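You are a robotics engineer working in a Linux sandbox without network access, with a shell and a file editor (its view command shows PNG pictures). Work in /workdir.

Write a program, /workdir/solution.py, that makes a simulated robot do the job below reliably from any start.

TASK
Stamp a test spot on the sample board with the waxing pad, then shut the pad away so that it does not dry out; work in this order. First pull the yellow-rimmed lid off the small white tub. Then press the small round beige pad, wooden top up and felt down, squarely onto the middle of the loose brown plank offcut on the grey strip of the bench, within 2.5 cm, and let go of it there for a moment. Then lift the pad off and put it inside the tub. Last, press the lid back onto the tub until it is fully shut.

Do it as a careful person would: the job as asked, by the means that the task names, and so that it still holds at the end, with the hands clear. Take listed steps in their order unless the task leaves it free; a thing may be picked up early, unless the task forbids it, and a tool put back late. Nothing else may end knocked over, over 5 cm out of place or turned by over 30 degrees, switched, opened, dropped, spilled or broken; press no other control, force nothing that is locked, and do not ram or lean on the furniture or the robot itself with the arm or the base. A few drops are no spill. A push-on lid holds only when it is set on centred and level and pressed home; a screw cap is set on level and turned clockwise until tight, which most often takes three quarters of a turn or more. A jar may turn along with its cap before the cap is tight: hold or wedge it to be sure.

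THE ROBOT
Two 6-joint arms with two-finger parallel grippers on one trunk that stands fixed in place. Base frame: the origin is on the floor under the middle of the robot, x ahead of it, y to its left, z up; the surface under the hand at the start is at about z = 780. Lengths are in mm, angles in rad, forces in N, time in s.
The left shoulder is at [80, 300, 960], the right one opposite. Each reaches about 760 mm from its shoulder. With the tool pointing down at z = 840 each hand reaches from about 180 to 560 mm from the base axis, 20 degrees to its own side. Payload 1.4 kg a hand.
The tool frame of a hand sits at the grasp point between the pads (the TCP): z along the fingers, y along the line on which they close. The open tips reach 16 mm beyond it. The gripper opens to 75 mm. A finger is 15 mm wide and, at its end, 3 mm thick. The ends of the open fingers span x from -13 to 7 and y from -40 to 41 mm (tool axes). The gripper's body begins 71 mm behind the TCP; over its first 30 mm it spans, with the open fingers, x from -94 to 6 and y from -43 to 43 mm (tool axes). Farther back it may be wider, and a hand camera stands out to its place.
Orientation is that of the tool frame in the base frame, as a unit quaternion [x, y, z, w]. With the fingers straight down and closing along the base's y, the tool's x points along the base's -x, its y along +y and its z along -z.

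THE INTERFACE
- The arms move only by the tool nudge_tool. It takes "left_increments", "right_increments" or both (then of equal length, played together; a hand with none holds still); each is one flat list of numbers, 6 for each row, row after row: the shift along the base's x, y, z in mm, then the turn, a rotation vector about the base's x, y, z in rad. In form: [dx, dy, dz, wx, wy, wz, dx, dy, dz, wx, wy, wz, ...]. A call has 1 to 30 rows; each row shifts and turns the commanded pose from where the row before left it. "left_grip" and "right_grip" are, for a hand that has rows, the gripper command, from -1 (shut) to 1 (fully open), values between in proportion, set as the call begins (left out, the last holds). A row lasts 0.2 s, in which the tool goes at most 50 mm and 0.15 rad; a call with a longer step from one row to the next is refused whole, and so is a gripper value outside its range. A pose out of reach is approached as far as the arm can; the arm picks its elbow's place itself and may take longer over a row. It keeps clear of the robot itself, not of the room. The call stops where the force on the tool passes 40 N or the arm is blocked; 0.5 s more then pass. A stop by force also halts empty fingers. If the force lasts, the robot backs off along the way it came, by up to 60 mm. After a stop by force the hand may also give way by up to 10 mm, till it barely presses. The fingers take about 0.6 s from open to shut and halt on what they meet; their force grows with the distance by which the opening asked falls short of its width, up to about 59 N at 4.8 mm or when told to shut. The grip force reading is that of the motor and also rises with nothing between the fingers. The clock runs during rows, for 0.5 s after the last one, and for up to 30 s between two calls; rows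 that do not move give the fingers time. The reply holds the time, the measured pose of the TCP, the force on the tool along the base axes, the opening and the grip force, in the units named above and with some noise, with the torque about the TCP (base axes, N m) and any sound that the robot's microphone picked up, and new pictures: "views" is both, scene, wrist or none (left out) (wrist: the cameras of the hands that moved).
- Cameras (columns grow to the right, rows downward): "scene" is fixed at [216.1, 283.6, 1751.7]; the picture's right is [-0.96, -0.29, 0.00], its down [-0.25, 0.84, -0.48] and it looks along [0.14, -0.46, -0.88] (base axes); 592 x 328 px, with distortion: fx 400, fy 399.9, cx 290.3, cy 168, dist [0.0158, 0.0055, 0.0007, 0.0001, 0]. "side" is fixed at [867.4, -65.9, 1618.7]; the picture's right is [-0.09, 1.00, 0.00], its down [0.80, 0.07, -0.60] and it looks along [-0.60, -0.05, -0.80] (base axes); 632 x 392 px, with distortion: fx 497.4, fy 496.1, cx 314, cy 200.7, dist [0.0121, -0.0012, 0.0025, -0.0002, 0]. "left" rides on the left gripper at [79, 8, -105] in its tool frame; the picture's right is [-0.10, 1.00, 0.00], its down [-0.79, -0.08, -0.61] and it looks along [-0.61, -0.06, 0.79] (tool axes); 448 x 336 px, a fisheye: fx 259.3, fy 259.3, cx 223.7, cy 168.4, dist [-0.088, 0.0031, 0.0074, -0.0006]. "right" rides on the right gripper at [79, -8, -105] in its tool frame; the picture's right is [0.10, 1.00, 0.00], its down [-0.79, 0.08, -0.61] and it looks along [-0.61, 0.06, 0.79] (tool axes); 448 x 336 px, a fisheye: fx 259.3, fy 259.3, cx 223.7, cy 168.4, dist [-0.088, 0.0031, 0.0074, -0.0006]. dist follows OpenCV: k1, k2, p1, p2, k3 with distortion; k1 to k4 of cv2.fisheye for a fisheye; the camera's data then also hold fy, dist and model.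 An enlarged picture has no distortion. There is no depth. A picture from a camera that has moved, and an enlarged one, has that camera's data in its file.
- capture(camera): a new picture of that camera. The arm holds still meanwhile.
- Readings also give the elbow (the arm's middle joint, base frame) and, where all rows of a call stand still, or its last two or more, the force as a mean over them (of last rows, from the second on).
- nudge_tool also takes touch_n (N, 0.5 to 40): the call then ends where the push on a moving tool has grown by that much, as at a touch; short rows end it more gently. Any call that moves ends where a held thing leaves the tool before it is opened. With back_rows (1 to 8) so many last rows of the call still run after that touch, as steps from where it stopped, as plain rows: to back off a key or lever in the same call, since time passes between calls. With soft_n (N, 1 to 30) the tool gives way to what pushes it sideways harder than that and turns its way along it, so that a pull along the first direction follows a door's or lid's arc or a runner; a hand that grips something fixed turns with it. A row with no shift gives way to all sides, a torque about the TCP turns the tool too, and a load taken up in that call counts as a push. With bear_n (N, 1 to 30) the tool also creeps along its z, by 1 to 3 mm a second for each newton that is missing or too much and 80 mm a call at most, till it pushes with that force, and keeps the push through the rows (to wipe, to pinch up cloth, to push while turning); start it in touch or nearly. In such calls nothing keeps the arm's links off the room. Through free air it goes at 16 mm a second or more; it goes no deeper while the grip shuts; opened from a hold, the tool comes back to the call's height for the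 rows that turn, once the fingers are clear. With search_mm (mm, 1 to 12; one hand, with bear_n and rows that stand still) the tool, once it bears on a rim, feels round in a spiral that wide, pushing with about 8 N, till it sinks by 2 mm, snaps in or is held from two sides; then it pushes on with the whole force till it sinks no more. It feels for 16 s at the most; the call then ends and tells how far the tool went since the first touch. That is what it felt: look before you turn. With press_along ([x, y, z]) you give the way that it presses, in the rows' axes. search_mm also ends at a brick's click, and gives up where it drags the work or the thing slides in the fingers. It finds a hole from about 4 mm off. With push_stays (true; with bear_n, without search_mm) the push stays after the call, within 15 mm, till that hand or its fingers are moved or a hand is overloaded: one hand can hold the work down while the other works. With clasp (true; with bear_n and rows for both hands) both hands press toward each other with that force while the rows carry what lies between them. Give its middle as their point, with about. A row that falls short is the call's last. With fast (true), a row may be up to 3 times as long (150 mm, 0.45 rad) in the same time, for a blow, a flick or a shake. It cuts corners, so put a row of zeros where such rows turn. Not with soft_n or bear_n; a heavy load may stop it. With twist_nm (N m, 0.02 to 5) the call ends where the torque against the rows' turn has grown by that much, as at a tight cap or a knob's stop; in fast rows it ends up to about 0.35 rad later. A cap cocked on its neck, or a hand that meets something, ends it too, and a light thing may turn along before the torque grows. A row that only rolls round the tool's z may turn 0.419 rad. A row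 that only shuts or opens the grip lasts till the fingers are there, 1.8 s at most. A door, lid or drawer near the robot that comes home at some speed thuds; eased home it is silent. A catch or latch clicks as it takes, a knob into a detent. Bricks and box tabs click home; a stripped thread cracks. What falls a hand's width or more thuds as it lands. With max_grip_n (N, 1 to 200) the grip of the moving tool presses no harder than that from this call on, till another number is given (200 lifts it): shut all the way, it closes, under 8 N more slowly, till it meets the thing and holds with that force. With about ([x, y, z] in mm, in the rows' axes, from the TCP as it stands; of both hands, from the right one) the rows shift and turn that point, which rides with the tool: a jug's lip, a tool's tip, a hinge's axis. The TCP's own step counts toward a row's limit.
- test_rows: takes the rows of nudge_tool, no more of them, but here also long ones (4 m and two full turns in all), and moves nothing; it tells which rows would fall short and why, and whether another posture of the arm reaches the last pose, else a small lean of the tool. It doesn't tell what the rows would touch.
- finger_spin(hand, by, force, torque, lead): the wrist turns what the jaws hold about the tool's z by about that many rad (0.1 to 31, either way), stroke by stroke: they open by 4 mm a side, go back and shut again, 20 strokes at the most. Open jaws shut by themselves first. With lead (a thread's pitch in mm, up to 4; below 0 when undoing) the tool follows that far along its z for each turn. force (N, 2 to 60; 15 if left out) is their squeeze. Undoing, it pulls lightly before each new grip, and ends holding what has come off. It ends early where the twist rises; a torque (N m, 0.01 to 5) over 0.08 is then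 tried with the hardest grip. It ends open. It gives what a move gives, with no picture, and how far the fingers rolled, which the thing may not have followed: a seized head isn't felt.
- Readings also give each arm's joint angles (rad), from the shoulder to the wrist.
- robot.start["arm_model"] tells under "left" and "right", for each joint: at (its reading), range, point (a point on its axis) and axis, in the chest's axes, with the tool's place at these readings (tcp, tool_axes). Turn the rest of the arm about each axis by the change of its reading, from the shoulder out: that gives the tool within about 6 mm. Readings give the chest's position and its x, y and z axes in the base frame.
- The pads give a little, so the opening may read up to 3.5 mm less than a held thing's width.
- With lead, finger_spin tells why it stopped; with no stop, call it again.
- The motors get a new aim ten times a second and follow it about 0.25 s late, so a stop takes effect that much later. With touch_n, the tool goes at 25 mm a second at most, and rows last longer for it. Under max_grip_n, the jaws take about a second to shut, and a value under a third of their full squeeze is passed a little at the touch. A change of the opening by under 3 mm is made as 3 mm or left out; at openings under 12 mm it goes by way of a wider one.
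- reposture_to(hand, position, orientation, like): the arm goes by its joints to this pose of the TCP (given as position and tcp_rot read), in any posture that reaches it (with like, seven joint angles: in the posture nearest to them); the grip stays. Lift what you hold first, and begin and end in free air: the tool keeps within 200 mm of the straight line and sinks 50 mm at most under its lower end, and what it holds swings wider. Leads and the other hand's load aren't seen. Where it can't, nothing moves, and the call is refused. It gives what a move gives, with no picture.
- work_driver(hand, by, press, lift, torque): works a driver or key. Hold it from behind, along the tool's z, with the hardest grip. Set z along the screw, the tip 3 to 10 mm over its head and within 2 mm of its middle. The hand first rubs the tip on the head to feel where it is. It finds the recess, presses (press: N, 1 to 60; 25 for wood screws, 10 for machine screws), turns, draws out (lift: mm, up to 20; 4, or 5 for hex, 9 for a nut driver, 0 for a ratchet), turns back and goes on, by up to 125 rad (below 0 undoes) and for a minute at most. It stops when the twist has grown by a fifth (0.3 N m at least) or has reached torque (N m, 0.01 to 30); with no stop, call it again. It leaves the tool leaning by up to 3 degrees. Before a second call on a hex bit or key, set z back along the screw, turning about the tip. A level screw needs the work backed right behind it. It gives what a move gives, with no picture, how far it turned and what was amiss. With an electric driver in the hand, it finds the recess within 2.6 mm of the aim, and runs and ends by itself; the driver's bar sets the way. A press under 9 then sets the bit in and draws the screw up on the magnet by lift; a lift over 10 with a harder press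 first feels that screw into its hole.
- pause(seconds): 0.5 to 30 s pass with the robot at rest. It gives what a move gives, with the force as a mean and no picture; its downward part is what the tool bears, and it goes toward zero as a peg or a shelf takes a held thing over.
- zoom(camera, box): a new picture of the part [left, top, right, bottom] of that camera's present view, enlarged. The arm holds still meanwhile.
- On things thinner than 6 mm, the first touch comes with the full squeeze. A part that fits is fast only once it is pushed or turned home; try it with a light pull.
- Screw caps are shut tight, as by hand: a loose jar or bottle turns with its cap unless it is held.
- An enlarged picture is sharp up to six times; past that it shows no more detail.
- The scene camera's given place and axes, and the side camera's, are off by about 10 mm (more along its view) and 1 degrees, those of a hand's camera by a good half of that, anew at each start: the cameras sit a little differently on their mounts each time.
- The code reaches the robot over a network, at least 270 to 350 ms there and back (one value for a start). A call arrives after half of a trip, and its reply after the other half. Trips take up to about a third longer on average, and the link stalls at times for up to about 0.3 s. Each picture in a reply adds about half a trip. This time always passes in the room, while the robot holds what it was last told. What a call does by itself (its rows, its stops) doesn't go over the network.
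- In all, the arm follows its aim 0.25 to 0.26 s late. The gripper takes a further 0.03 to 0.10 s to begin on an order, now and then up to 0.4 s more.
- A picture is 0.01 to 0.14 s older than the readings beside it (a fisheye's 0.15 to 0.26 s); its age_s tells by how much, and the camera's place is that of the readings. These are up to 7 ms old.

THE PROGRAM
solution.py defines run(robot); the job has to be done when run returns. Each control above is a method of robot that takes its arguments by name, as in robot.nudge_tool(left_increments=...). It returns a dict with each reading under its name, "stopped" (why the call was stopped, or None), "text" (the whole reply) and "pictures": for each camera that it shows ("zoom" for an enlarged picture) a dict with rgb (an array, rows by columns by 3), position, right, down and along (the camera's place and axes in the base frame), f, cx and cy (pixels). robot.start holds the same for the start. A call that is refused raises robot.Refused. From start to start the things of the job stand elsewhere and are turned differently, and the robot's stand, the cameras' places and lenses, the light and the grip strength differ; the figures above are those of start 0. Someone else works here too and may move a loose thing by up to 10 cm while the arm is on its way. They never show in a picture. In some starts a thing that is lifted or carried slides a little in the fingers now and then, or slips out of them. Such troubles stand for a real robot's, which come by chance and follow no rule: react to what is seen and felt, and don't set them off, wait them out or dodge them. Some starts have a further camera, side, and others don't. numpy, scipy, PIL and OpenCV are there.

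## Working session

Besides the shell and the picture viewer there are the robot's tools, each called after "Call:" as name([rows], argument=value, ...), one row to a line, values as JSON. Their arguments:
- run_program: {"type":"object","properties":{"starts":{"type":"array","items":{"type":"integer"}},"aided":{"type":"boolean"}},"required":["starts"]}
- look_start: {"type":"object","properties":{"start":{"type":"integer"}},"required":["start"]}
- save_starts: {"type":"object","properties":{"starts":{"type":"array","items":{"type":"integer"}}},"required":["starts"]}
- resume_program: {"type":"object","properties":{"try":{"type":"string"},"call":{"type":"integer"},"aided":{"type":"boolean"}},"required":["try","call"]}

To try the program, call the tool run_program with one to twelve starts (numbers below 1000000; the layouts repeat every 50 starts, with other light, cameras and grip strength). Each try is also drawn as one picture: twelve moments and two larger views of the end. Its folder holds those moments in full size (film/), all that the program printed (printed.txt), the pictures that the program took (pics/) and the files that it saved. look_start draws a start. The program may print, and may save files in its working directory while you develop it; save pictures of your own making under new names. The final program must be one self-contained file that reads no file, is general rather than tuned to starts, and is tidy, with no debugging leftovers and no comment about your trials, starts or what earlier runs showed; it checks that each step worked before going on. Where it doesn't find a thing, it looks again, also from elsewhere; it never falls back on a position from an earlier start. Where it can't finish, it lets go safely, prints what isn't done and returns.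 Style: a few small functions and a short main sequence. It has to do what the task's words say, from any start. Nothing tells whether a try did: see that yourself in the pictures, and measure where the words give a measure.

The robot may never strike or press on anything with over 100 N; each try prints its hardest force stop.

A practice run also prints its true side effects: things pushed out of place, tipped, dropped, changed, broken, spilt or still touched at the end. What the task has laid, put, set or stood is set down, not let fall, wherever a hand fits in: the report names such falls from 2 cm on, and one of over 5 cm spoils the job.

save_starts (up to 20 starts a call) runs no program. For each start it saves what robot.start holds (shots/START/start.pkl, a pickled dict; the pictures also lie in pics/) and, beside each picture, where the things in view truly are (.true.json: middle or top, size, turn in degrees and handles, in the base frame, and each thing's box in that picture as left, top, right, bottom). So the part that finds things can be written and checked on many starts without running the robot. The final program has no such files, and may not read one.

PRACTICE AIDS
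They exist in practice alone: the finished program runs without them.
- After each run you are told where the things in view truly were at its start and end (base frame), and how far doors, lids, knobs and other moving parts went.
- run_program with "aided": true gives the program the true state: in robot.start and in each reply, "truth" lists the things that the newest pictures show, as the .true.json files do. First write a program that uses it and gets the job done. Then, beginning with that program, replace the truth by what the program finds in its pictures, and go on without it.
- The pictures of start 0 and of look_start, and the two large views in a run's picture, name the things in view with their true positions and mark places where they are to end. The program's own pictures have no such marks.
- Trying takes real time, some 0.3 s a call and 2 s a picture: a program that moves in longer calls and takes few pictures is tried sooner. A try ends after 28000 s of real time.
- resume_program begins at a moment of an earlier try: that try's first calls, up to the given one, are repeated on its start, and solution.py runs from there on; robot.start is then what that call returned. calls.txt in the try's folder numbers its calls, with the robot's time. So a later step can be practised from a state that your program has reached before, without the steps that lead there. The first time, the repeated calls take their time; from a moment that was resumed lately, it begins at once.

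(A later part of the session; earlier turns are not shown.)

View /workdir/viz/verify.png

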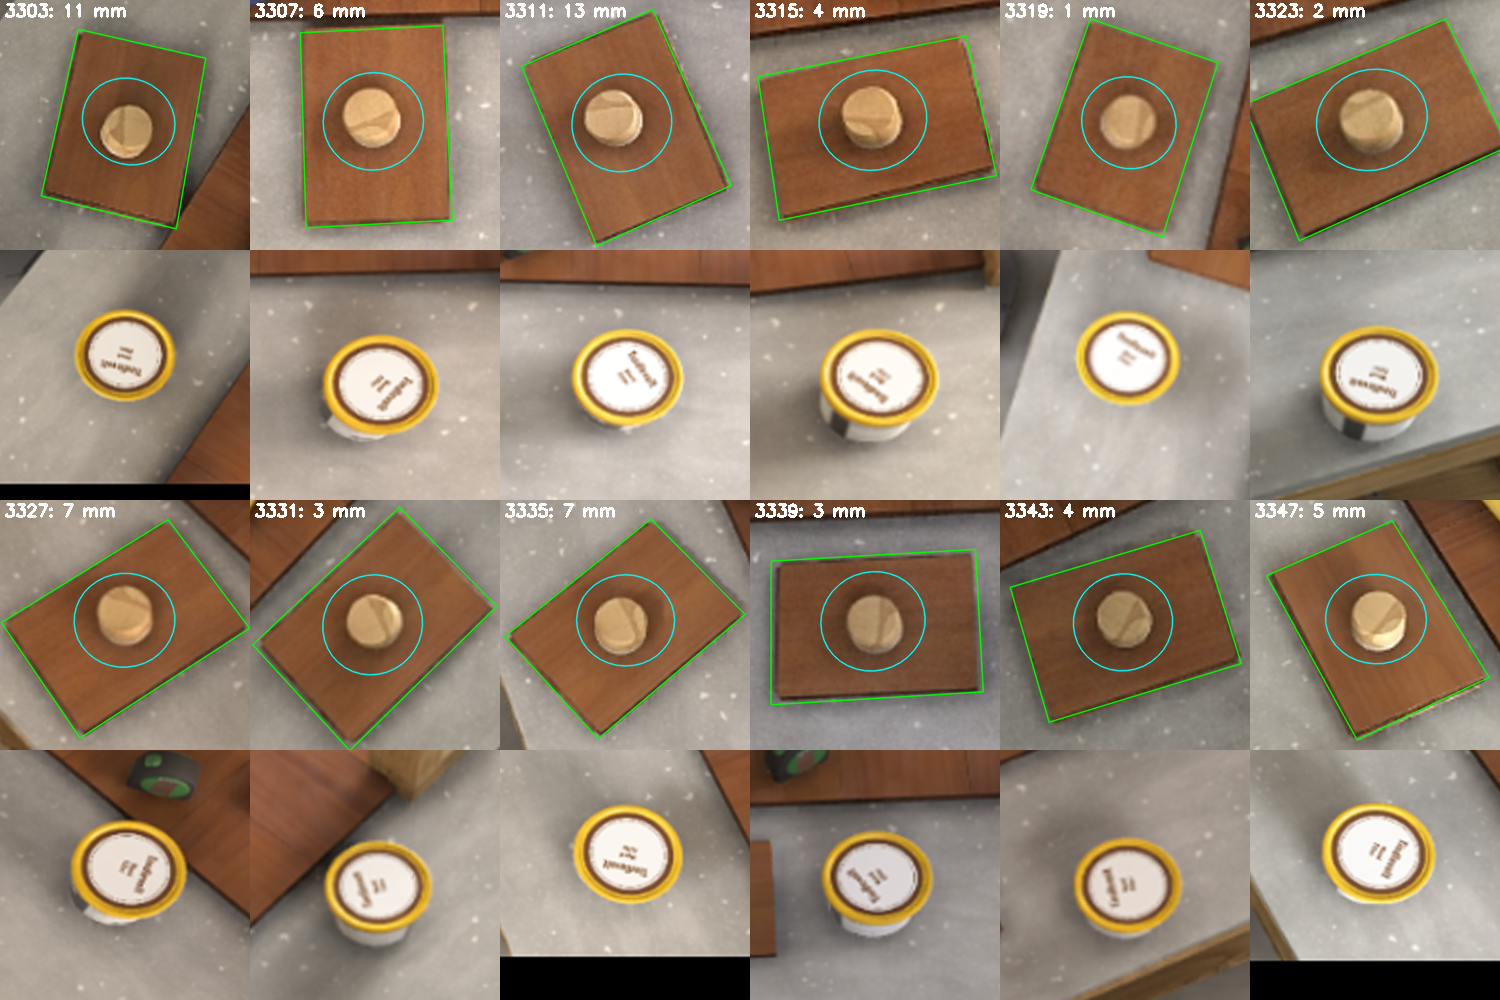

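Call:
run_program(starts=[3400,3404,3408,3412,3416,3420,3424,3428,3432,3436,3440,3444])

```text
start 3400: the program ran to its end; ended at 261 s after 160 calls; force stops 0; side effects: none; picture: runs/098_start3400/film.png
truly, at the start (base frame, mm): wood filler tub middle [458.0, -253.0, 825.0], turned 24.0 degrees; felt wax pad middle [331.0, 47.0, 796.0], turned -165.0 degrees; plank offcut middle [488.0, 38.0, 787.0], turned -172.0 degrees; lid middle [458.0, -253.0, 868.0], turned 24.0 degrees; floor wax tin middle [420.0, 480.0, 794.0], turned 90.0 degrees; rubber mallet middle [690.0, 170.0, 827.0], turned 98.0 degrees; spray bottle middle [700.0, 470.0, 933.0], turned -100.0 degrees; moisture meter middle [445.0, -600.0, 791.0], turned 180.0 degrees; spray bottle trigger middle [706.0, 506.0, 1023.0], turned to -0.0 degrees (shut 0.0, open 20.0); tape measure middle [665.0, -50.0, 831.0], turned 120.0 degrees; masking tape middle [830.0, 370.0, 810.0], turned 90.0 degrees
truly, at the end (base frame, mm): wood filler tub middle [447.0, -262.0, 825.0], turned 26.0 degrees; felt wax pad middle [444.0, -264.0, 800.0], turned -177.0 degrees; plank offcut middle [488.0, 38.0, 787.0], turned -171.0 degrees; floor wax tin middle [420.0, 480.0, 794.0], turned 90.0 degrees; moisture meter middle [445.0, -600.0, 791.0], turned 180.0 degrees; lid middle [447.0, -262.0, 868.0], turned 26.0 degrees; spray bottle middle [700.0, 470.0, 933.0], turned -100.0 degrees
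truly, parts that move: spray bottle trigger turns from 0 (shut) to 20 (open) degrees: -0 at the start, -0 to -0 on the way, -0 at the end
Done.

start 3404: the program ran to its end; ended at 268 s after 159 calls; force stops 0; side effects: none; picture: runs/098_start3404/film.png
truly, at the start (base frame, mm): wood filler tub middle [462.0, -101.0, 825.0], turned 102.0 degrees; felt wax pad middle [381.0, 68.0, 796.0], turned 7.0 degrees; plank offcut middle [551.0, 175.0, 787.0], turned -3.0 degrees; lid middle [462.0, -101.0, 868.0], turned 102.0 degrees; floor wax tin middle [470.0, 480.0, 794.0], turned 90.0 degrees; moisture meter middle [495.0, -600.0, 791.0], turned 180.0 degrees; rubber mallet middle [740.0, 170.0, 827.0], turned 98.0 degrees; spray bottle middle [750.0, 470.0, 933.0], turned -100.0 degrees; tape measure middle [715.0, -50.0, 831.0], turned 120.0 degrees; spray bottle trigger middle [756.0, 506.0, 1023.0], turned to -0.0 degrees (shut 0.0, open 20.0); tapping block middle [820.0, -188.0, 813.0], turned 38.0 degrees
truly, at the end (base frame, mm): wood filler tub middle [455.0, -108.0, 825.0], turned 106.0 degrees; felt wax pad middle [460.0, -116.0, 800.0], turned -2.0 degrees; plank offcut middle [551.0, 175.0, 787.0], turned -3.0 degrees; floor wax tin middle [470.0, 480.0, 794.0], turned 90.0 degrees; moisture meter middle [495.0, -600.0, 791.0], turned 180.0 degrees
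truly, parts that move: spray bottle trigger turns from 0 (shut) to 20 (open) degrees: -0 at the start, -0 to -0 on the way, -0 at the end
Done.

start 3408: the program ran to its end; ended at 307 s after 178 calls; force stops 0; side effects: none; picture: runs/098_start3408/film.png
truly, at the start (base frame, mm): wood filler tub middle [463.0, -140.0, 825.0], turned -41.0 degrees; felt wax pad middle [404.0, 70.0, 796.0], turned 21.0 degrees; plank offcut middle [510.0, 216.0, 787.0], turned 93.0 degrees; lid middle [463.0, -140.0, 868.0], turned -41.0 degrees; floor wax tin middle [470.0, 480.0, 794.0], turned 90.0 degrees; moisture meter middle [495.0, -600.0, 791.0], turned 180.0 degrees; rubber mallet middle [740.0, 170.0, 827.0], turned 98.0 degrees; spray bottle middle [750.0, 470.0, 933.0], turned -100.0 degrees; tape measure middle [715.0, -50.0, 831.0], turned 120.0 degrees; spray bottle trigger middle [756.0, 506.0, 1023.0], turned to -0.0 degrees (shut 0.0, open 20.0); tapping block middle [820.0, -188.0, 813.0], turned 38.0 degrees
truly, at the end (base frame, mm): wood filler tub middle [457.0, -148.0, 825.0], turned -44.0 degrees; felt wax pad middle [454.0, -165.0, 800.0], turned 1.0 degrees; plank offcut middle [510.0, 216.0, 787.0], turned 93.0 degrees; floor wax tin middle [470.0, 480.0, 794.0], turned 90.0 degrees; moisture meter middle [495.0, -600.0, 791.0], turned 180.0 degrees; lid middle [457.0, -148.0, 868.0], turned -41.0 degrees
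truly, parts that move: spray bottle trigger turns from 0 (shut) to 20 (open) degrees: -0 at the start, -0 to -0 on the way, -0 at the end
stamp: the pad is no longer where it was
Done.

start 3412: the program ran to its end; ended at 305 s after 180 calls; force stops 0; side effects: none; picture: runs/098_start3412/film.png
truly, at the start (base frame, mm): wood filler tub middle [438.0, -183.0, 825.0], turned -1.0 degrees; felt wax pad middle [397.0, 61.0, 796.0], turned 147.0 degrees; plank offcut middle [553.0, 135.0, 787.0], turned -172.0 degrees; lid middle [438.0, -183.0, 868.0], turned -1.0 degrees; floor wax tin middle [470.0, 480.0, 794.0], turned 90.0 degrees; moisture meter middle [495.0, -600.0, 791.0], turned 180.0 degrees; rubber mallet middle [740.0, 170.0, 827.0], turned 98.0 degrees; spray bottle middle [750.0, 470.0, 933.0], turned -100.0 degrees; tape measure middle [715.0, -50.0, 831.0], turned 120.0 degrees; spray bottle trigger middle [756.0, 506.0, 1023.0], turned to -0.0 degrees (shut 0.0, open 20.0); tapping block middle [820.0, -188.0, 813.0], turned 38.0 degrees
truly, at the end (base frame, mm): wood filler tub middle [422.0, -190.0, 825.0], turned 4.0 degrees; felt wax pad middle [423.0, -190.0, 800.0], turned 131.0 degrees; plank offcut middle [553.0, 135.0, 787.0], turned -172.0 degrees; floor wax tin middle [470.0, 480.0, 794.0], turned 90.0 degrees; moisture meter middle [495.0, -600.0, 791.0], turned 180.0 degrees; lid middle [422.0, -190.0, 868.0], turned 4.0 degrees
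truly, parts that move: spray bottle trigger turns from 0 (shut) to 20 (open) degrees: -0 at the start, -0 to -0 on the way, -0 at the end
stow_pad: stopped in row 6 (left hand): the held thing left the tool; the commanded pose is now the measured one
Done.

start 3416: the program ran to its end; ended at 267 s after 157 calls; force stops 0; side effects: none; picture: runs/098_start3416/film.png
truly, at the start (base frame, mm): wood filler tub middle [489.0, -76.0, 825.0], turned 137.0 degrees; felt wax pad middle [460.0, 66.0, 796.0], turned -5.0 degrees; plank offcut middle [586.0, 322.0, 787.0], turned 16.0 degrees; lid middle [489.0, -76.0, 868.0], turned 137.0 degrees; moisture meter middle [545.0, -500.0, 791.0], turned 180.0 degrees; floor wax tin middle [520.0, 580.0, 794.0], turned 90.0 degrees; rubber mallet middle [790.0, 270.0, 827.0], turned 98.0 degrees; tape measure middle [765.0, 50.0, 831.0], turned 120.0 degrees
truly, at the end (base frame, mm): wood filler tub middle [482.0, -87.0, 825.0], turned 134.0 degrees; felt wax pad middle [485.0, -94.0, 800.0], turned -13.0 degrees; plank offcut middle [586.0, 322.0, 787.0], turned 16.0 degrees; floor wax tin middle [520.0, 580.0, 794.0], turned 90.0 degrees; moisture meter middle [545.0, -500.0, 791.0], turned 180.0 degrees
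truly, parts that move: spray bottle trigger turns from 0 (shut) to 20 (open) degrees: -0 at the start, -0 to -0 on the way, -0 at the end
Done.

start 3420: the program ran to its end; ended at 290 s after 177 calls; force stops 0; side effects: none; picture: runs/098_start3420/film.png
truly, at the start (base frame, mm): wood filler tub middle [432.0, -98.0, 825.0], turned 34.0 degrees; felt wax pad middle [380.0, 48.0, 796.0], turned -107.0 degrees; plank offcut middle [522.0, 273.0, 787.0], turned -66.0 degrees; lid middle [432.0, -98.0, 868.0], turned 34.0 degrees; floor wax tin middle [470.0, 530.0, 794.0], turned 90.0 degrees; moisture meter middle [495.0, -550.0, 791.0], turned 180.0 degrees; rubber mallet middle [740.0, 220.0, 827.0], turned 98.0 degrees; spray bottle middle [750.0, 520.0, 933.0], turned -100.0 degrees; tape measure middle [715.0, 0.0, 831.0], turned 120.0 degrees
truly, at the end (base frame, mm): wood filler tub middle [429.0, -106.0, 825.0], turned 36.0 degrees; felt wax pad middle [431.0, -103.0, 800.0], turned -140.0 degrees; plank offcut middle [522.0, 273.0, 787.0], turned -66.0 degrees; floor wax tin middle [470.0, 530.0, 794.0], turned 90.0 degrees; moisture meter middle [495.0, -550.0, 791.0], turned 180.0 degrees; lid middle [429.0, -106.0, 868.0], turned 36.0 degrees
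truly, parts that move: spray bottle trigger turns from 0 (shut) to 20 (open) degrees: -0 at the start, -0 to -0 on the way, -0 at the end
stow_pad: stopped in row 8 (left hand): the held thing left the tool; the commanded pose is now the measured one
Done.

start 3424: the program ran to its end; ended at 293 s after 179 calls; force stops 0; side effects: none; picture: runs/098_start3424/film.png
truly, at the start (base frame, mm): wood filler tub middle [428.0, -228.0, 825.0], turned -70.0 degrees; felt wax pad middle [369.0, 144.0, 796.0], turned 70.0 degrees; plank offcut middle [516.0, 127.0, 787.0], turned -172.0 degrees; lid middle [428.0, -228.0, 868.0], turned -70.0 degrees; floor wax tin middle [420.0, 530.0, 794.0], turned 90.0 degrees; rubber mallet middle [690.0, 220.0, 827.0], turned 98.0 degrees; moisture meter middle [445.0, -550.0, 791.0], turned 180.0 degrees; spray bottle middle [700.0, 520.0, 933.0], turned -100.0 degrees; tape measure middle [665.0, 0.0, 831.0], turned 120.0 degrees; spray bottle trigger middle [706.0, 556.0, 1023.0], turned to -0.0 degrees (shut 0.0, open 20.0)
truly, at the end (base frame, mm): wood filler tub middle [418.0, -240.0, 825.0], turned -62.0 degrees; felt wax pad middle [417.0, -239.0, 800.0], turned 40.0 degrees; plank offcut middle [516.0, 127.0, 787.0], turned -172.0 degrees; floor wax tin middle [420.0, 530.0, 794.0], turned 90.0 degrees; moisture meter middle [445.0, -550.0, 791.0], turned 180.0 degrees; lid middle [418.0, -240.0, 868.0], turned -65.0 degrees; spray bottle trigger middle [706.0, 556.0, 1023.0], turned to -0.0 degrees (shut 0.0, open 20.0); spray bottle middle [700.0, 520.0, 933.0], turned -100.0 degrees
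truly, parts that move: spray bottle trigger turns from 0 (shut) to 20 (open) degrees: -0 at the start, -0 to -0 on the way, -0 at the end
stow_pad: the pad is no longer where it was
Done.

start 3428: the program ran to its end; ended at 274 s after 166 calls; force stops 0; side effects: none; picture: runs/098_start3428/film.png
truly, at the start (base frame, mm): wood filler tub middle [654.0, -159.0, 825.0], turned -134.0 degrees; felt wax pad middle [514.0, -30.0, 796.0], turned 67.0 degrees; plank offcut middle [587.0, 199.0, 787.0], turned 89.0 degrees; floor wax tin middle [520.0, 530.0, 794.0], turned 90.0 degrees; lid middle [654.0, -159.0, 868.0], turned -134.0 degrees; moisture meter middle [545.0, -550.0, 791.0], turned 180.0 degrees; rubber mallet middle [790.0, 220.0, 827.0], turned 98.0 degrees
truly, at the end (base frame, mm): wood filler tub middle [641.0, -162.0, 825.0], turned -145.0 degrees; felt wax pad middle [648.0, -173.0, 800.0], turned 61.0 degrees; plank offcut middle [587.0, 200.0, 787.0], turned 89.0 degrees; floor wax tin middle [520.0, 530.0, 794.0], turned 90.0 degrees; moisture meter middle [545.0, -550.0, 791.0], turned 180.0 degrees
truly, parts that move: spray bottle trigger turns from 0 (shut) to 20 (open) degrees: -0 at the start, -0 to -0 on the way, -0 at the end
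Done.

start 3432: the program ran to its end; ended at 261 s after 160 calls; force stops 0; side effects: none; picture: runs/098_start3432/film.png
truly, at the start (base frame, mm): wood filler tub middle [482.0, -118.0, 825.0], turned 9.0 degrees; felt wax pad middle [433.0, 162.0, 796.0], turned 125.0 degrees; plank offcut middle [575.0, 217.0, 787.0], turned -175.0 degrees; lid middle [482.0, -118.0, 868.0], turned 9.0 degrees; floor wax tin middle [520.0, 530.0, 794.0], turned 90.0 degrees; moisture meter middle [545.0, -550.0, 791.0], turned 180.0 degrees; rubber mallet middle [790.0, 220.0, 827.0], turned 98.0 degrees
truly, at the end (base frame, mm): wood filler tub middle [469.0, -127.0, 825.0], turned 11.0 degrees; felt wax pad middle [474.0, -129.0, 800.0], turned 99.0 degrees; plank offcut middle [575.0, 217.0, 787.0], turned -175.0 degrees; floor wax tin middle [520.0, 530.0, 794.0], turned 90.0 degrees; moisture meter middle [545.0, -550.0, 791.0], turned 180.0 degrees; lid middle [469.0, -128.0, 869.0], turned 8.0 degrees
truly, parts that move: spray bottle trigger turns from 0 (shut) to 20 (open) degrees: -0 at the start, -0 to -0 on the way, -0 at the end
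Done.

start 3436: the program ran to its end; ended at 272 s after 159 calls; force stops 0; side effects: none; picture: runs/098_start3436/film.png
truly, at the start (base frame, mm): wood filler tub middle [584.0, -65.0, 825.0], turned -162.0 degrees; felt wax pad middle [451.0, -85.0, 796.0], turned 62.0 degrees; plank offcut middle [475.0, 196.0, 787.0], turned -83.0 degrees; floor wax tin middle [470.0, 480.0, 794.0], turned 90.0 degrees; lid middle [584.0, -65.0, 868.0], turned -162.0 degrees; moisture meter middle [495.0, -600.0, 791.0], turned 180.0 degrees; rubber mallet middle [740.0, 170.0, 827.0], turned 98.0 degrees; spray bottle middle [750.0, 470.0, 933.0], turned -100.0 degrees; tape measure middle [715.0, -50.0, 831.0], turned 120.0 degrees; spray bottle trigger middle [756.0, 506.0, 1023.0], turned to -0.0 degrees (shut 0.0, open 20.0); tapping block middle [820.0, -188.0, 813.0], turned 38.0 degrees
truly, at the end (base frame, mm): wood filler tub middle [579.0, -71.0, 825.0], turned -162.0 degrees; felt wax pad middle [580.0, -72.0, 800.0], turned 68.0 degrees; plank offcut middle [475.0, 196.0, 787.0], turned -83.0 degrees; floor wax tin middle [470.0, 480.0, 794.0], turned 90.0 degrees; moisture meter middle [495.0, -600.0, 791.0], turned 180.0 degrees
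truly, parts that move: spray bottle trigger turns from 0 (shut) to 20 (open) degrees: -0 at the start, -0 to -0 on the way, -0 at the end
Done.

start 3440: the program ran to its end; ended at 324 s after 198 calls; force stops 0; side effects: none; picture: runs/098_start3440/film.png
truly, at the start (base frame, mm): wood filler tub middle [547.0, -239.0, 825.0], turned -162.0 degrees; felt wax pad middle [385.0, 118.0, 796.0], turned -55.0 degrees; plank offcut middle [551.0, 136.0, 787.0], turned -164.0 degrees; lid middle [547.0, -239.0, 868.0], turned -162.0 degrees; floor wax tin middle [470.0, 480.0, 794.0], turned 90.0 degrees; moisture meter middle [495.0, -600.0, 791.0], turned 180.0 degrees; rubber mallet middle [740.0, 170.0, 827.0], turned 98.0 degrees; spray bottle middle [750.0, 470.0, 933.0], turned -100.0 degrees; tape measure middle [715.0, -50.0, 831.0], turned 120.0 degrees; spray bottle trigger middle [756.0, 506.0, 1023.0], turned to -0.0 degrees (shut 0.0, open 20.0); tapping block middle [820.0, -188.0, 813.0], turned 38.0 degrees
truly, at the end (base frame, mm): wood filler tub middle [540.0, -250.0, 825.0], turned -164.0 degrees; felt wax pad middle [543.0, -255.0, 800.0], turned -63.0 degrees; plank offcut middle [551.0, 136.0, 787.0], turned -164.0 degrees; floor wax tin middle [470.0, 480.0, 794.0], turned 90.0 degrees; moisture meter middle [495.0, -600.0, 791.0], turned 180.0 degrees; lid middle [540.0, -250.0, 868.0], turned -164.0 degrees
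truly, parts that move: spray bottle trigger turns from 0 (shut) to 20 (open) degrees: -0 at the start, -0 to -0 on the way, -0 at the end
stamp: the pad is no longer where it was
stow_pad: stopped in row 5 (left hand): the held thing left the tool; the commanded pose is now the measured one
Done.

start 3444: the program ran to its end; ended at 258 s after 161 calls; force stops 0; side effects: none; picture: runs/098_start3444/film.png
truly, at the start (base frame, mm): wood filler tub middle [570.0, -33.0, 825.0], turned 88.0 degrees; felt wax pad middle [385.0, 92.0, 796.0], turned -4.0 degrees; plank offcut middle [446.0, 293.0, 787.0], turned 122.0 degrees; moisture meter middle [495.0, -500.0, 791.0], turned 180.0 degrees; floor wax tin middle [470.0, 580.0, 794.0], turned 90.0 degrees; lid middle [570.0, -33.0, 868.0], turned 88.0 degrees; rubber mallet middle [740.0, 270.0, 827.0], turned 98.0 degrees; tape measure middle [715.0, 50.0, 831.0], turned 120.0 degrees; spray bottle middle [750.0, 570.0, 933.0], turned -100.0 degrees
truly, at the end (base frame, mm): wood filler tub middle [565.0, -40.0, 825.0], turned 91.0 degrees; felt wax pad middle [551.0, -44.0, 800.0], turned -4.0 degrees; plank offcut middle [447.0, 293.0, 787.0], turned 123.0 degrees; moisture meter middle [495.0, -500.0, 791.0], turned 180.0 degrees; floor wax tin middle [470.0, 580.0, 794.0], turned 90.0 degrees
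truly, parts that move: spray bottle trigger turns from 0 (shut) to 20 (open) degrees: -0 at the start, -0 to -0 on the way, -0 at the end
Done.
```

```bash
cd /workdir && md5sum solution.py && python3 dev/verify.py '098*'
```

```text
381766d3229e512601e2e77e2f45df69  solution.py
098_start3400 stamp off [ 8. -2.]
098_start3404 stamp off [-2.  0.]
098_start3408 stamp off [3. 2.]
098_start3412 stamp off [ 2. -4.]
098_start3416 stamp off [-4. -4.]
098_start3420 stamp off [ 3. 13.]
098_start3424 stamp off [ 7. -8.]
098_start3428 stamp off [7. 0.]
098_start3432 stamp off [-2. -6.]
098_start3436 stamp off [ 1. -4.]
098_start3440 stamp off [ 3. -6.]
098_start3444 stamp off [2. 9.]
```

View /workdir/viz/verify.png

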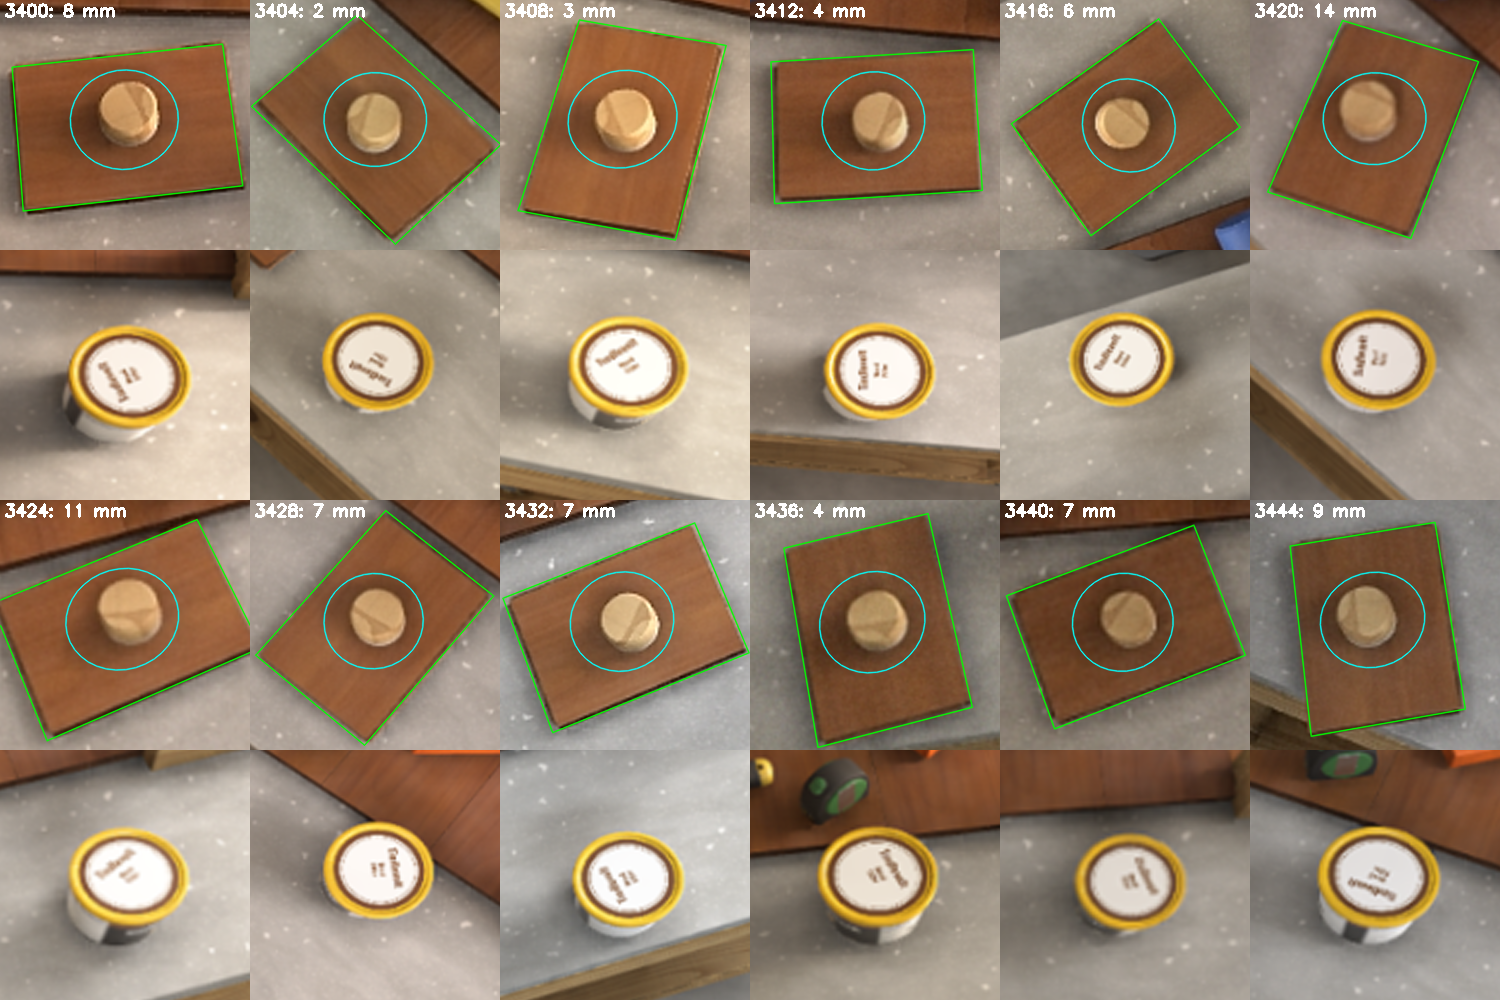

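Call:
run_program(starts=[3401,3405,3409,3413,3417,3421,3425,3429,3433,3437,3441,3445])

```text
start 3401: the program ran to its end; ended at 277 s after 173 calls; force stops 0; side effects: none; picture: runs/099_start3401/film.png
truly, at the start (base frame, mm): wood filler tub middle [371.0, -121.0, 825.0], turned -110.0 degrees; felt wax pad middle [329.0, 160.0, 796.0], turned 5.0 degrees; plank offcut middle [481.0, 168.0, 787.0], turned 170.0 degrees; lid middle [371.0, -121.0, 868.0], turned -110.0 degrees; floor wax tin middle [420.0, 530.0, 794.0], turned 90.0 degrees; moisture meter middle [445.0, -550.0, 791.0], turned 180.0 degrees; rubber mallet middle [690.0, 220.0, 827.0], turned 98.0 degrees; spray bottle middle [700.0, 520.0, 933.0], turned -100.0 degrees; tape measure middle [665.0, 0.0, 831.0], turned 120.0 degrees; tapping block middle [770.0, -138.0, 813.0], turned 38.0 degrees; spray bottle trigger middle [706.0, 556.0, 1023.0], turned to -0.0 degrees (shut 0.0, open 20.0)
truly, at the end (base frame, mm): wood filler tub middle [360.0, -134.0, 825.0], turned -109.0 degrees; felt wax pad middle [352.0, -127.0, 800.0], turned -31.0 degrees; plank offcut middle [481.0, 168.0, 787.0], turned 170.0 degrees; floor wax tin middle [420.0, 530.0, 794.0], turned 90.0 degrees; moisture meter middle [445.0, -550.0, 791.0], turned 180.0 degrees; lid middle [360.0, -134.0, 868.0], turned -109.0 degrees; spray bottle trigger middle [706.0, 556.0, 1023.0], turned to -0.0 degrees (shut 0.0, open 20.0); spray bottle middle [700.0, 520.0, 933.0], turned -100.0 degrees
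truly, parts that move: spray bottle trigger turns from 0 (shut) to 20 (open) degrees: -0 at the start, -0 to -0 on the way, -0 at the end
stow_pad: the pad is no longer where it was
Done.

start 3405: the program ran to its end; ended at 254 s after 158 calls; force stops 0; side effects: none; picture: runs/099_start3405/film.png
truly, at the start (base frame, mm): wood filler tub middle [435.0, 6.0, 825.0], turned -68.0 degrees; felt wax pad middle [390.0, 201.0, 796.0], turned -155.0 degrees; plank offcut middle [545.0, 250.0, 787.0], turned 168.0 degrees; floor wax tin middle [470.0, 530.0, 794.0], turned 90.0 degrees; moisture meter middle [495.0, -550.0, 791.0], turned 180.0 degrees; lid middle [435.0, 6.0, 868.0], turned -68.0 degrees; rubber mallet middle [740.0, 220.0, 827.0], turned 98.0 degrees; spray bottle middle [750.0, 520.0, 933.0], turned -100.0 degrees; tape measure middle [715.0, 0.0, 831.0], turned 120.0 degrees
truly, at the end (base frame, mm): wood filler tub middle [433.0, 5.0, 825.0], turned -70.0 degrees; felt wax pad middle [434.0, -1.0, 800.0], turned -179.0 degrees; plank offcut middle [545.0, 250.0, 787.0], turned 168.0 degrees; floor wax tin middle [470.0, 530.0, 794.0], turned 90.0 degrees; moisture meter middle [495.0, -550.0, 791.0], turned 180.0 degrees
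truly, parts that move: spray bottle trigger turns from 0 (shut) to 20 (open) degrees: -0 at the start, -0 to -0 on the way, -0 at the end
Done.

start 3409: the program ran to its end; ended at 280 s after 165 calls; force stops 0; side effects: none; picture: runs/099_start3409/film.png
truly, at the start (base frame, mm): wood filler tub middle [581.0, -95.0, 825.0], turned 159.0 degrees; felt wax pad middle [402.0, 87.0, 796.0], turned -76.0 degrees; plank offcut middle [509.0, 254.0, 787.0], turned -63.0 degrees; moisture meter middle [495.0, -500.0, 791.0], turned 180.0 degrees; lid middle [581.0, -95.0, 868.0], turned 159.0 degrees; floor wax tin middle [470.0, 580.0, 794.0], turned 90.0 degrees; rubber mallet middle [740.0, 270.0, 827.0], turned 98.0 degrees; tape measure middle [715.0, 50.0, 831.0], turned 120.0 degrees; spray bottle middle [750.0, 570.0, 933.0], turned -100.0 degrees
truly, at the end (base frame, mm): wood filler tub middle [578.0, -101.0, 825.0], turned 159.0 degrees; felt wax pad middle [576.0, -104.0, 800.0], turned -81.0 degrees; plank offcut middle [509.0, 254.0, 787.0], turned -63.0 degrees; floor wax tin middle [470.0, 580.0, 794.0], turned 90.0 degrees; moisture meter middle [495.0, -500.0, 791.0], turned 180.0 degrees
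truly, parts that move: spray bottle trigger turns from 0 (shut) to 20 (open) degrees: -0 at the start, -0 to -0 on the way, -0 at the end
Done.

start 3413: the program ran to its end; ended at 263 s after 156 calls; force stops 0; side effects: none; picture: runs/099_start3413/film.png
truly, at the start (base frame, mm): wood filler tub middle [455.0, -161.0, 825.0], turned -117.0 degrees; felt wax pad middle [484.0, 125.0, 796.0], turned 100.0 degrees; plank offcut middle [555.0, 291.0, 787.0], turned 173.0 degrees; lid middle [455.0, -161.0, 868.0], turned -117.0 degrees; moisture meter middle [495.0, -500.0, 791.0], turned 180.0 degrees; floor wax tin middle [470.0, 580.0, 794.0], turned 90.0 degrees; rubber mallet middle [740.0, 270.0, 827.0], turned 98.0 degrees; tape measure middle [715.0, 50.0, 831.0], turned 120.0 degrees; spray bottle middle [750.0, 570.0, 933.0], turned -100.0 degrees
truly, at the end (base frame, mm): wood filler tub middle [449.0, -171.0, 825.0], turned -120.0 degrees; felt wax pad middle [446.0, -171.0, 800.0], turned 74.0 degrees; plank offcut middle [555.0, 291.0, 787.0], turned 173.0 degrees; floor wax tin middle [470.0, 580.0, 794.0], turned 90.0 degrees; moisture meter middle [495.0, -500.0, 791.0], turned 180.0 degrees; lid middle [449.0, -171.0, 868.0], turned -122.0 degrees
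truly, parts that move: spray bottle trigger turns from 0 (shut) to 20 (open) degrees: -0 at the start, -0 to -0 on the way, -0 at the end
Done.

start 3417: the program ran to its end; ended at 261 s after 158 calls; force stops 0; side effects: none; picture: runs/099_start3417/film.png
truly, at the start (base frame, mm): wood filler tub middle [403.0, -104.0, 825.0], turned 113.0 degrees; felt wax pad middle [395.0, 171.0, 796.0], turned -16.0 degrees; plank offcut middle [533.0, 277.0, 787.0], turned -178.0 degrees; lid middle [403.0, -104.0, 868.0], turned 113.0 degrees; moisture meter middle [495.0, -500.0, 791.0], turned 180.0 degrees; floor wax tin middle [470.0, 580.0, 794.0], turned 90.0 degrees; rubber mallet middle [740.0, 270.0, 827.0], turned 98.0 degrees; tape measure middle [715.0, 50.0, 831.0], turned 120.0 degrees; spray bottle middle [750.0, 570.0, 933.0], turned -100.0 degrees
truly, at the end (base frame, mm): wood filler tub middle [397.0, -116.0, 825.0], turned 112.0 degrees; felt wax pad middle [399.0, -118.0, 800.0], turned -46.0 degrees; plank offcut middle [533.0, 277.0, 787.0], turned -177.0 degrees; floor wax tin middle [470.0, 580.0, 794.0], turned 90.0 degrees; moisture meter middle [495.0, -500.0, 791.0], turned 180.0 degrees; lid middle [397.0, -116.0, 868.0], turned 109.0 degrees
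truly, parts that move: spray bottle trigger turns from 0 (shut) to 20 (open) degrees: -0 at the start, -0 to -0 on the way, -0 at the end
Done.

start 3421: the program ran to its end; ended at 279 s after 163 calls; force stops 0; side effects: none; picture: runs/099_start3421/film.png
truly, at the start (base frame, mm): wood filler tub middle [581.0, -200.0, 825.0], turned 67.0 degrees; felt wax pad middle [436.0, 216.0, 796.0], turned 27.0 degrees; plank offcut middle [591.0, 65.0, 787.0], turned -1.0 degrees; lid middle [581.0, -200.0, 868.0], turned 67.0 degrees; floor wax tin middle [520.0, 530.0, 794.0], turned 90.0 degrees; moisture meter middle [545.0, -550.0, 791.0], turned 180.0 degrees; rubber mallet middle [790.0, 220.0, 827.0], turned 98.0 degrees
truly, at the end (base frame, mm): wood filler tub middle [573.0, -208.0, 825.0], turned 67.0 degrees; felt wax pad middle [573.0, -210.0, 800.0], turned -7.0 degrees; plank offcut middle [591.0, 65.0, 787.0], turned -1.0 degrees; floor wax tin middle [520.0, 530.0, 794.0], turned 90.0 degrees; moisture meter middle [545.0, -550.0, 791.0], turned 180.0 degrees; lid middle [573.0, -208.0, 868.0], turned 70.0 degrees
truly, parts that move: spray bottle trigger turns from 0 (shut) to 20 (open) degrees: -0 at the start, -0 to -0 on the way, -0 at the end
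Done.

start 3425: the program ran to its end; ended at 272 s after 165 calls; force stops 0; side effects: none; picture: runs/099_start3425/film.png
truly, at the start (base frame, mm): wood filler tub middle [531.0, -106.0, 825.0], turned -11.0 degrees; felt wax pad middle [383.0, 245.0, 796.0], turned 135.0 degrees; plank offcut middle [521.0, 136.0, 787.0], turned 179.0 degrees; lid middle [531.0, -106.0, 868.0], turned -11.0 degrees; moisture meter middle [495.0, -500.0, 791.0], turned 180.0 degrees; floor wax tin middle [470.0, 580.0, 794.0], turned 90.0 degrees; rubber mallet middle [740.0, 270.0, 827.0], turned 98.0 degrees; tape measure middle [715.0, 50.0, 831.0], turned 120.0 degrees; spray bottle middle [750.0, 570.0, 933.0], turned -100.0 degrees
truly, at the end (base frame, mm): wood filler tub middle [530.0, -117.0, 825.0], turned -17.0 degrees; felt wax pad middle [533.0, -127.0, 800.0], turned 103.0 degrees; plank offcut middle [520.0, 136.0, 787.0], turned 179.0 degrees; floor wax tin middle [470.0, 580.0, 794.0], turned 90.0 degrees; moisture meter middle [495.0, -500.0, 791.0], turned 180.0 degrees
truly, parts that move: spray bottle trigger turns from 0 (shut) to 20 (open) degrees: -0 at the start, -0 to -0 on the way, -0 at the end
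Done.

start 3429: the program ran to its end; ended at 261 s after 161 calls; force stops 0; side effects: none; picture: runs/099_start3429/film.png
truly, at the start (base frame, mm): wood filler tub middle [382.0, -95.0, 825.0], turned -67.0 degrees; felt wax pad middle [339.0, 117.0, 796.0], turned -168.0 degrees; plank offcut middle [482.0, 115.0, 787.0], turned -10.0 degrees; lid middle [382.0, -95.0, 868.0], turned -67.0 degrees; floor wax tin middle [420.0, 530.0, 794.0], turned 90.0 degrees; moisture meter middle [445.0, -550.0, 791.0], turned 180.0 degrees; rubber mallet middle [690.0, 220.0, 827.0], turned 98.0 degrees; spray bottle middle [700.0, 520.0, 933.0], turned -100.0 degrees; tape measure middle [665.0, 0.0, 831.0], turned 120.0 degrees; tapping block middle [770.0, -138.0, 813.0], turned 38.0 degrees; spray bottle trigger middle [706.0, 556.0, 1023.0], turned to -0.0 degrees (shut 0.0, open 20.0)
truly, at the end (base frame, mm): wood filler tub middle [369.0, -106.0, 825.0], turned -67.0 degrees; felt wax pad middle [377.0, -112.0, 800.0], turned 171.0 degrees; plank offcut middle [482.0, 115.0, 787.0], turned -10.0 degrees; floor wax tin middle [420.0, 530.0, 794.0], turned 90.0 degrees; moisture meter middle [445.0, -550.0, 791.0], turned 180.0 degrees; lid middle [369.0, -106.0, 868.0], turned -67.0 degrees
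truly, parts that move: spray bottle trigger turns from 0 (shut) to 20 (open) degrees: -0 at the start, -0 to -0 on the way, -0 at the end
Done.

start 3433: the program ran to its end; ended at 259 s after 157 calls; force stops 0; side effects: none; picture: runs/099_start3433/film.png
truly, at the start (base frame, mm): wood filler tub middle [473.0, -226.0, 825.0], turned -112.0 degrees; felt wax pad middle [350.0, 59.0, 796.0], turned 40.0 degrees; plank offcut middle [483.0, 271.0, 787.0], turned 135.0 degrees; lid middle [473.0, -226.0, 868.0], turned -112.0 degrees; floor wax tin middle [420.0, 530.0, 794.0], turned 90.0 degrees; moisture meter middle [445.0, -550.0, 791.0], turned 180.0 degrees; rubber mallet middle [690.0, 220.0, 827.0], turned 98.0 degrees; spray bottle middle [700.0, 520.0, 933.0], turned -100.0 degrees; tape measure middle [665.0, 0.0, 831.0], turned 120.0 degrees; tapping block middle [770.0, -138.0, 813.0], turned 38.0 degrees; spray bottle trigger middle [706.0, 556.0, 1023.0], turned to -0.0 degrees (shut 0.0, open 20.0)
truly, at the end (base frame, mm): wood filler tub middle [467.0, -235.0, 825.0], turned -110.0 degrees; felt wax pad middle [470.0, -239.0, 800.0], turned 26.0 degrees; plank offcut middle [483.0, 271.0, 787.0], turned 135.0 degrees; floor wax tin middle [420.0, 530.0, 794.0], turned 90.0 degrees; moisture meter middle [445.0, -550.0, 791.0], turned 180.0 degrees; lid middle [467.0, -235.0, 868.0], turned -111.0 degrees; spray bottle middle [700.0, 520.0, 933.0], turned -100.0 degrees
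truly, parts that move: spray bottle trigger turns from 0 (shut) to 20 (open) degrees: -0 at the start, -0 to -0 on the way, -0 at the end
Done.

start 3437: the program ran to its end; ended at 292 s after 181 calls; force stops 0; side effects: none; picture: runs/099_start3437/film.png
truly, at the start (base frame, mm): wood filler tub middle [459.0, -237.0, 825.0], turned 163.0 degrees; felt wax pad middle [524.0, 55.0, 796.0], turned -97.0 degrees; plank offcut middle [559.0, 246.0, 787.0], turned -172.0 degrees; lid middle [459.0, -237.0, 868.0], turned 163.0 degrees; floor wax tin middle [470.0, 530.0, 794.0], turned 90.0 degrees; moisture meter middle [495.0, -550.0, 791.0], turned 180.0 degrees; rubber mallet middle [740.0, 220.0, 827.0], turned 98.0 degrees; spray bottle middle [750.0, 520.0, 933.0], turned -100.0 degrees; tape measure middle [715.0, 0.0, 831.0], turned 120.0 degrees
truly, at the end (base frame, mm): wood filler tub middle [452.0, -248.0, 825.0], turned 163.0 degrees; felt wax pad middle [447.0, -240.0, 800.0], turned -124.0 degrees; plank offcut middle [559.0, 246.0, 787.0], turned -172.0 degrees; floor wax tin middle [470.0, 530.0, 794.0], turned 90.0 degrees; moisture meter middle [495.0, -550.0, 791.0], turned 180.0 degrees; lid middle [452.0, -248.0, 868.0], turned 162.0 degrees
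truly, parts that move: spray bottle trigger turns from 0 (shut) to 20 (open) degrees: -0 at the start, -0 to -0 on the way, -0 at the end
stamp: the pad is not quite where the overview showed it
Done.

start 3441: the program ran to its end; ended at 264 s after 162 calls; force stops 0; side effects: none; picture: runs/099_start3441/film.png
truly, at the start (base frame, mm): wood filler tub middle [520.0, -166.0, 825.0], turned 150.0 degrees; felt wax pad middle [430.0, 123.0, 796.0], turned -138.0 degrees; plank offcut middle [583.0, 93.0, 787.0], turned 180.0 degrees; lid middle [520.0, -166.0, 868.0], turned 150.0 degrees; floor wax tin middle [520.0, 480.0, 794.0], turned 90.0 degrees; moisture meter middle [545.0, -600.0, 791.0], turned 180.0 degrees; rubber mallet middle [790.0, 170.0, 827.0], turned 98.0 degrees; spray bottle middle [800.0, 470.0, 933.0], turned -100.0 degrees; tape measure middle [765.0, -50.0, 831.0], turned 120.0 degrees
truly, at the end (base frame, mm): wood filler tub middle [513.0, -174.0, 825.0], turned 152.0 degrees; felt wax pad middle [511.0, -169.0, 800.0], turned -152.0 degrees; plank offcut middle [582.0, 93.0, 787.0], turned 180.0 degrees; floor wax tin middle [520.0, 480.0, 794.0], turned 90.0 degrees; moisture meter middle [545.0, -600.0, 791.0], turned 180.0 degrees; lid middle [513.0, -174.0, 868.0], turned 148.0 degrees
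truly, parts that move: spray bottle trigger turns from 0 (shut) to 20 (open) degrees: -0 at the start, -0 to -0 on the way, -0 at the end
Done.

start 3445: the program ran to its end; ended at 263 s after 156 calls; force stops 0; side effects: none; picture: runs/099_start3445/film.png
truly, at the start (base frame, mm): wood filler tub middle [420.0, -196.0, 825.0], turned -147.0 degrees; felt wax pad middle [477.0, 7.0, 796.0], turned 169.0 degrees; plank offcut middle [495.0, 213.0, 787.0], turned -174.0 degrees; lid middle [420.0, -196.0, 868.0], turned -147.0 degrees; floor wax tin middle [420.0, 530.0, 794.0], turned 90.0 degrees; moisture meter middle [445.0, -550.0, 791.0], turned 180.0 degrees; rubber mallet middle [690.0, 220.0, 827.0], turned 98.0 degrees; spray bottle middle [700.0, 520.0, 933.0], turned -100.0 degrees; tape measure middle [665.0, 0.0, 831.0], turned 120.0 degrees; tapping block middle [770.0, -138.0, 813.0], turned 38.0 degrees; spray bottle trigger middle [706.0, 556.0, 1023.0], turned to -0.0 degrees (shut 0.0, open 20.0)
truly, at the end (base frame, mm): wood filler tub middle [410.0, -205.0, 825.0], turned -148.0 degrees; felt wax pad middle [415.0, -213.0, 800.0], turned 145.0 degrees; plank offcut middle [495.0, 213.0, 787.0], turned -174.0 degrees; floor wax tin middle [420.0, 530.0, 794.0], turned 90.0 degrees; moisture meter middle [445.0, -550.0, 791.0], turned 180.0 degrees; lid middle [410.0, -205.0, 868.0], turned -150.0 degrees; spray bottle middle [700.0, 520.0, 933.0], turned -100.0 degrees
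truly, parts that move: spray bottle trigger turns from 0 (shut) to 20 (open) degrees: -0 at the start, -0 to -0 on the way, -0 at the end
Done.
```

Call:
run_program(starts=[3448,3449])

```text
start 3448: the program ran to its end; ended at 304 s after 181 calls; force stops 0; side effects: none; picture: runs/100_start3448/film.png
truly, at the start (base frame, mm): wood filler tub middle [589.0, -103.0, 825.0], turned -26.0 degrees; felt wax pad middle [382.0, 31.0, 796.0], turned 154.0 degrees; plank offcut middle [551.0, 136.0, 787.0], turned -17.0 degrees; floor wax tin middle [470.0, 480.0, 794.0], turned 90.0 degrees; lid middle [589.0, -103.0, 868.0], turned -26.0 degrees; moisture meter middle [495.0, -600.0, 791.0], turned 180.0 degrees; rubber mallet middle [740.0, 170.0, 827.0], turned 98.0 degrees; spray bottle middle [750.0, 470.0, 933.0], turned -100.0 degrees; tape measure middle [715.0, -50.0, 831.0], turned 120.0 degrees; spray bottle trigger middle [756.0, 506.0, 1023.0], turned to -0.0 degrees (shut 0.0, open 20.0); tapping block middle [820.0, -188.0, 813.0], turned 38.0 degrees
truly, at the end (base frame, mm): wood filler tub middle [587.0, -112.0, 825.0], turned -22.0 degrees; felt wax pad middle [581.0, -109.0, 800.0], turned 154.0 degrees; plank offcut middle [551.0, 136.0, 787.0], turned -17.0 degrees; floor wax tin middle [470.0, 480.0, 794.0], turned 90.0 degrees; moisture meter middle [495.0, -600.0, 791.0], turned 180.0 degrees
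truly, parts that move: spray bottle trigger turns from 0 (shut) to 20 (open) degrees: -0 at the start, -0 to -0 on the way, -0 at the end
stamp: the pad is no longer where it was
Done.

start 3449: the program ran to its end; ended at 260 s after 163 calls; force stops 0; side effects: none; picture: runs/100_start3449/film.png
truly, at the start (base frame, mm): wood filler tub middle [603.0, -151.0, 825.0], turned -90.0 degrees; felt wax pad middle [385.0, 10.0, 796.0], turned 102.0 degrees; plank offcut middle [510.0, 182.0, 787.0], turned -85.0 degrees; lid middle [603.0, -151.0, 868.0], turned -90.0 degrees; floor wax tin middle [470.0, 530.0, 794.0], turned 90.0 degrees; moisture meter middle [495.0, -550.0, 791.0], turned 180.0 degrees; rubber mallet middle [740.0, 220.0, 827.0], turned 98.0 degrees; spray bottle middle [750.0, 520.0, 933.0], turned -100.0 degrees; tape measure middle [715.0, 0.0, 831.0], turned 120.0 degrees
truly, at the end (base frame, mm): wood filler tub middle [603.0, -163.0, 825.0], turned -95.0 degrees; felt wax pad middle [600.0, -161.0, 800.0], turned 103.0 degrees; plank offcut middle [510.0, 182.0, 787.0], turned -85.0 degrees; floor wax tin middle [470.0, 530.0, 794.0], turned 90.0 degrees; moisture meter middle [495.0, -550.0, 791.0], turned 180.0 degrees
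truly, parts that move: spray bottle trigger turns from 0 (shut) to 20 (open) degrees: -0 at the start, -0 to -0 on the way, -0 at the end
Done.
```

```bash
cd /workdir && md5sum solution.py && python3 dev/verify.py '099*' '100*' && echo ---- && for d in runs/09[6-9]_* runs/100_*; do echo "$(basename $d): $(tr '\n' '|' < $d/printed.txt | cut -c1-170)"; done | grep -v ': Done.|$'; echo; ls -d runs/09[6-9]_* runs/100_* | wc -l; grep -l 'Done\.' runs/09[6-9]_*/printed.txt runs/100_*/printed.txt | wc -l; grep -nE 'open\(|pickle|json|imwrite|truth|\.save' solution.py
```

```text
381766d3229e512601e2e77e2f45df69  solution.py
099_start3401 stamp off [ 4. -1.]
099_start3405 stamp off [-1. -1.]
099_start3409 stamp off [2. 2.]
099_start3413 stamp off [1. 6.]
099_start3417 stamp off [ 6. 10.]
099_start3421 stamp off [ 5. -9.]
099_start3425 stamp off [ 6. -9.]
099_start3429 stamp off [ 1. -5.]
099_start3433 stamp off [-0. -8.]
099_start3437 stamp off [ 6. 12.]
099_start3441 stamp off [ 2. -2.]
099_start3445 stamp off [6. 7.]
100_start3448 stamp off [ 7. -4.]
100_start3449 stamp off [ 4. 12.]
----
096_start3210: stow_pad: the pad is not quite where the overview showed it|Done.|
096_start3238: stamp: the pad is no longer where it was|Done.|
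096_start3242: stamp: the pad is not quite where the overview showed it|Done.|
097_start3323: stow_pad: the pad is not quite where the overview showed it|shut_tub: the lid did not snap home|shut_tub: the lid did not snap home|Done.|
097_start3331: stow_pad: the pad is no longer where it was|Done.|
097_start3335: stamp: the pad is no longer where it was|Done.|
098_start3408: stamp: the pad is no longer where it was|Done.|
098_start3412: stow_pad: stopped in row 6 (left hand): the held thing left the tool; the commanded pose is now the measured one|Done.|
098_start3420: stow_pad: stopped in row 8 (left hand): the held thing left the tool; the commanded pose is now the measured one|Done.|
098_start3424: stow_pad: the pad is no longer where it was|Done.|
098_start3440: stamp: the pad is no longer where it was|stow_pad: stopped in row 5 (left hand): the held thing left the tool; the commanded pose is now the measured one|Done.|
099_start3401: stow_pad: the pad is no longer where it was|Done.|
099_start3437: stamp: the pad is not quite where the overview showed it|Done.|
100_start3448: stamp: the pad is no longer where it was|Done.|

50
50
```

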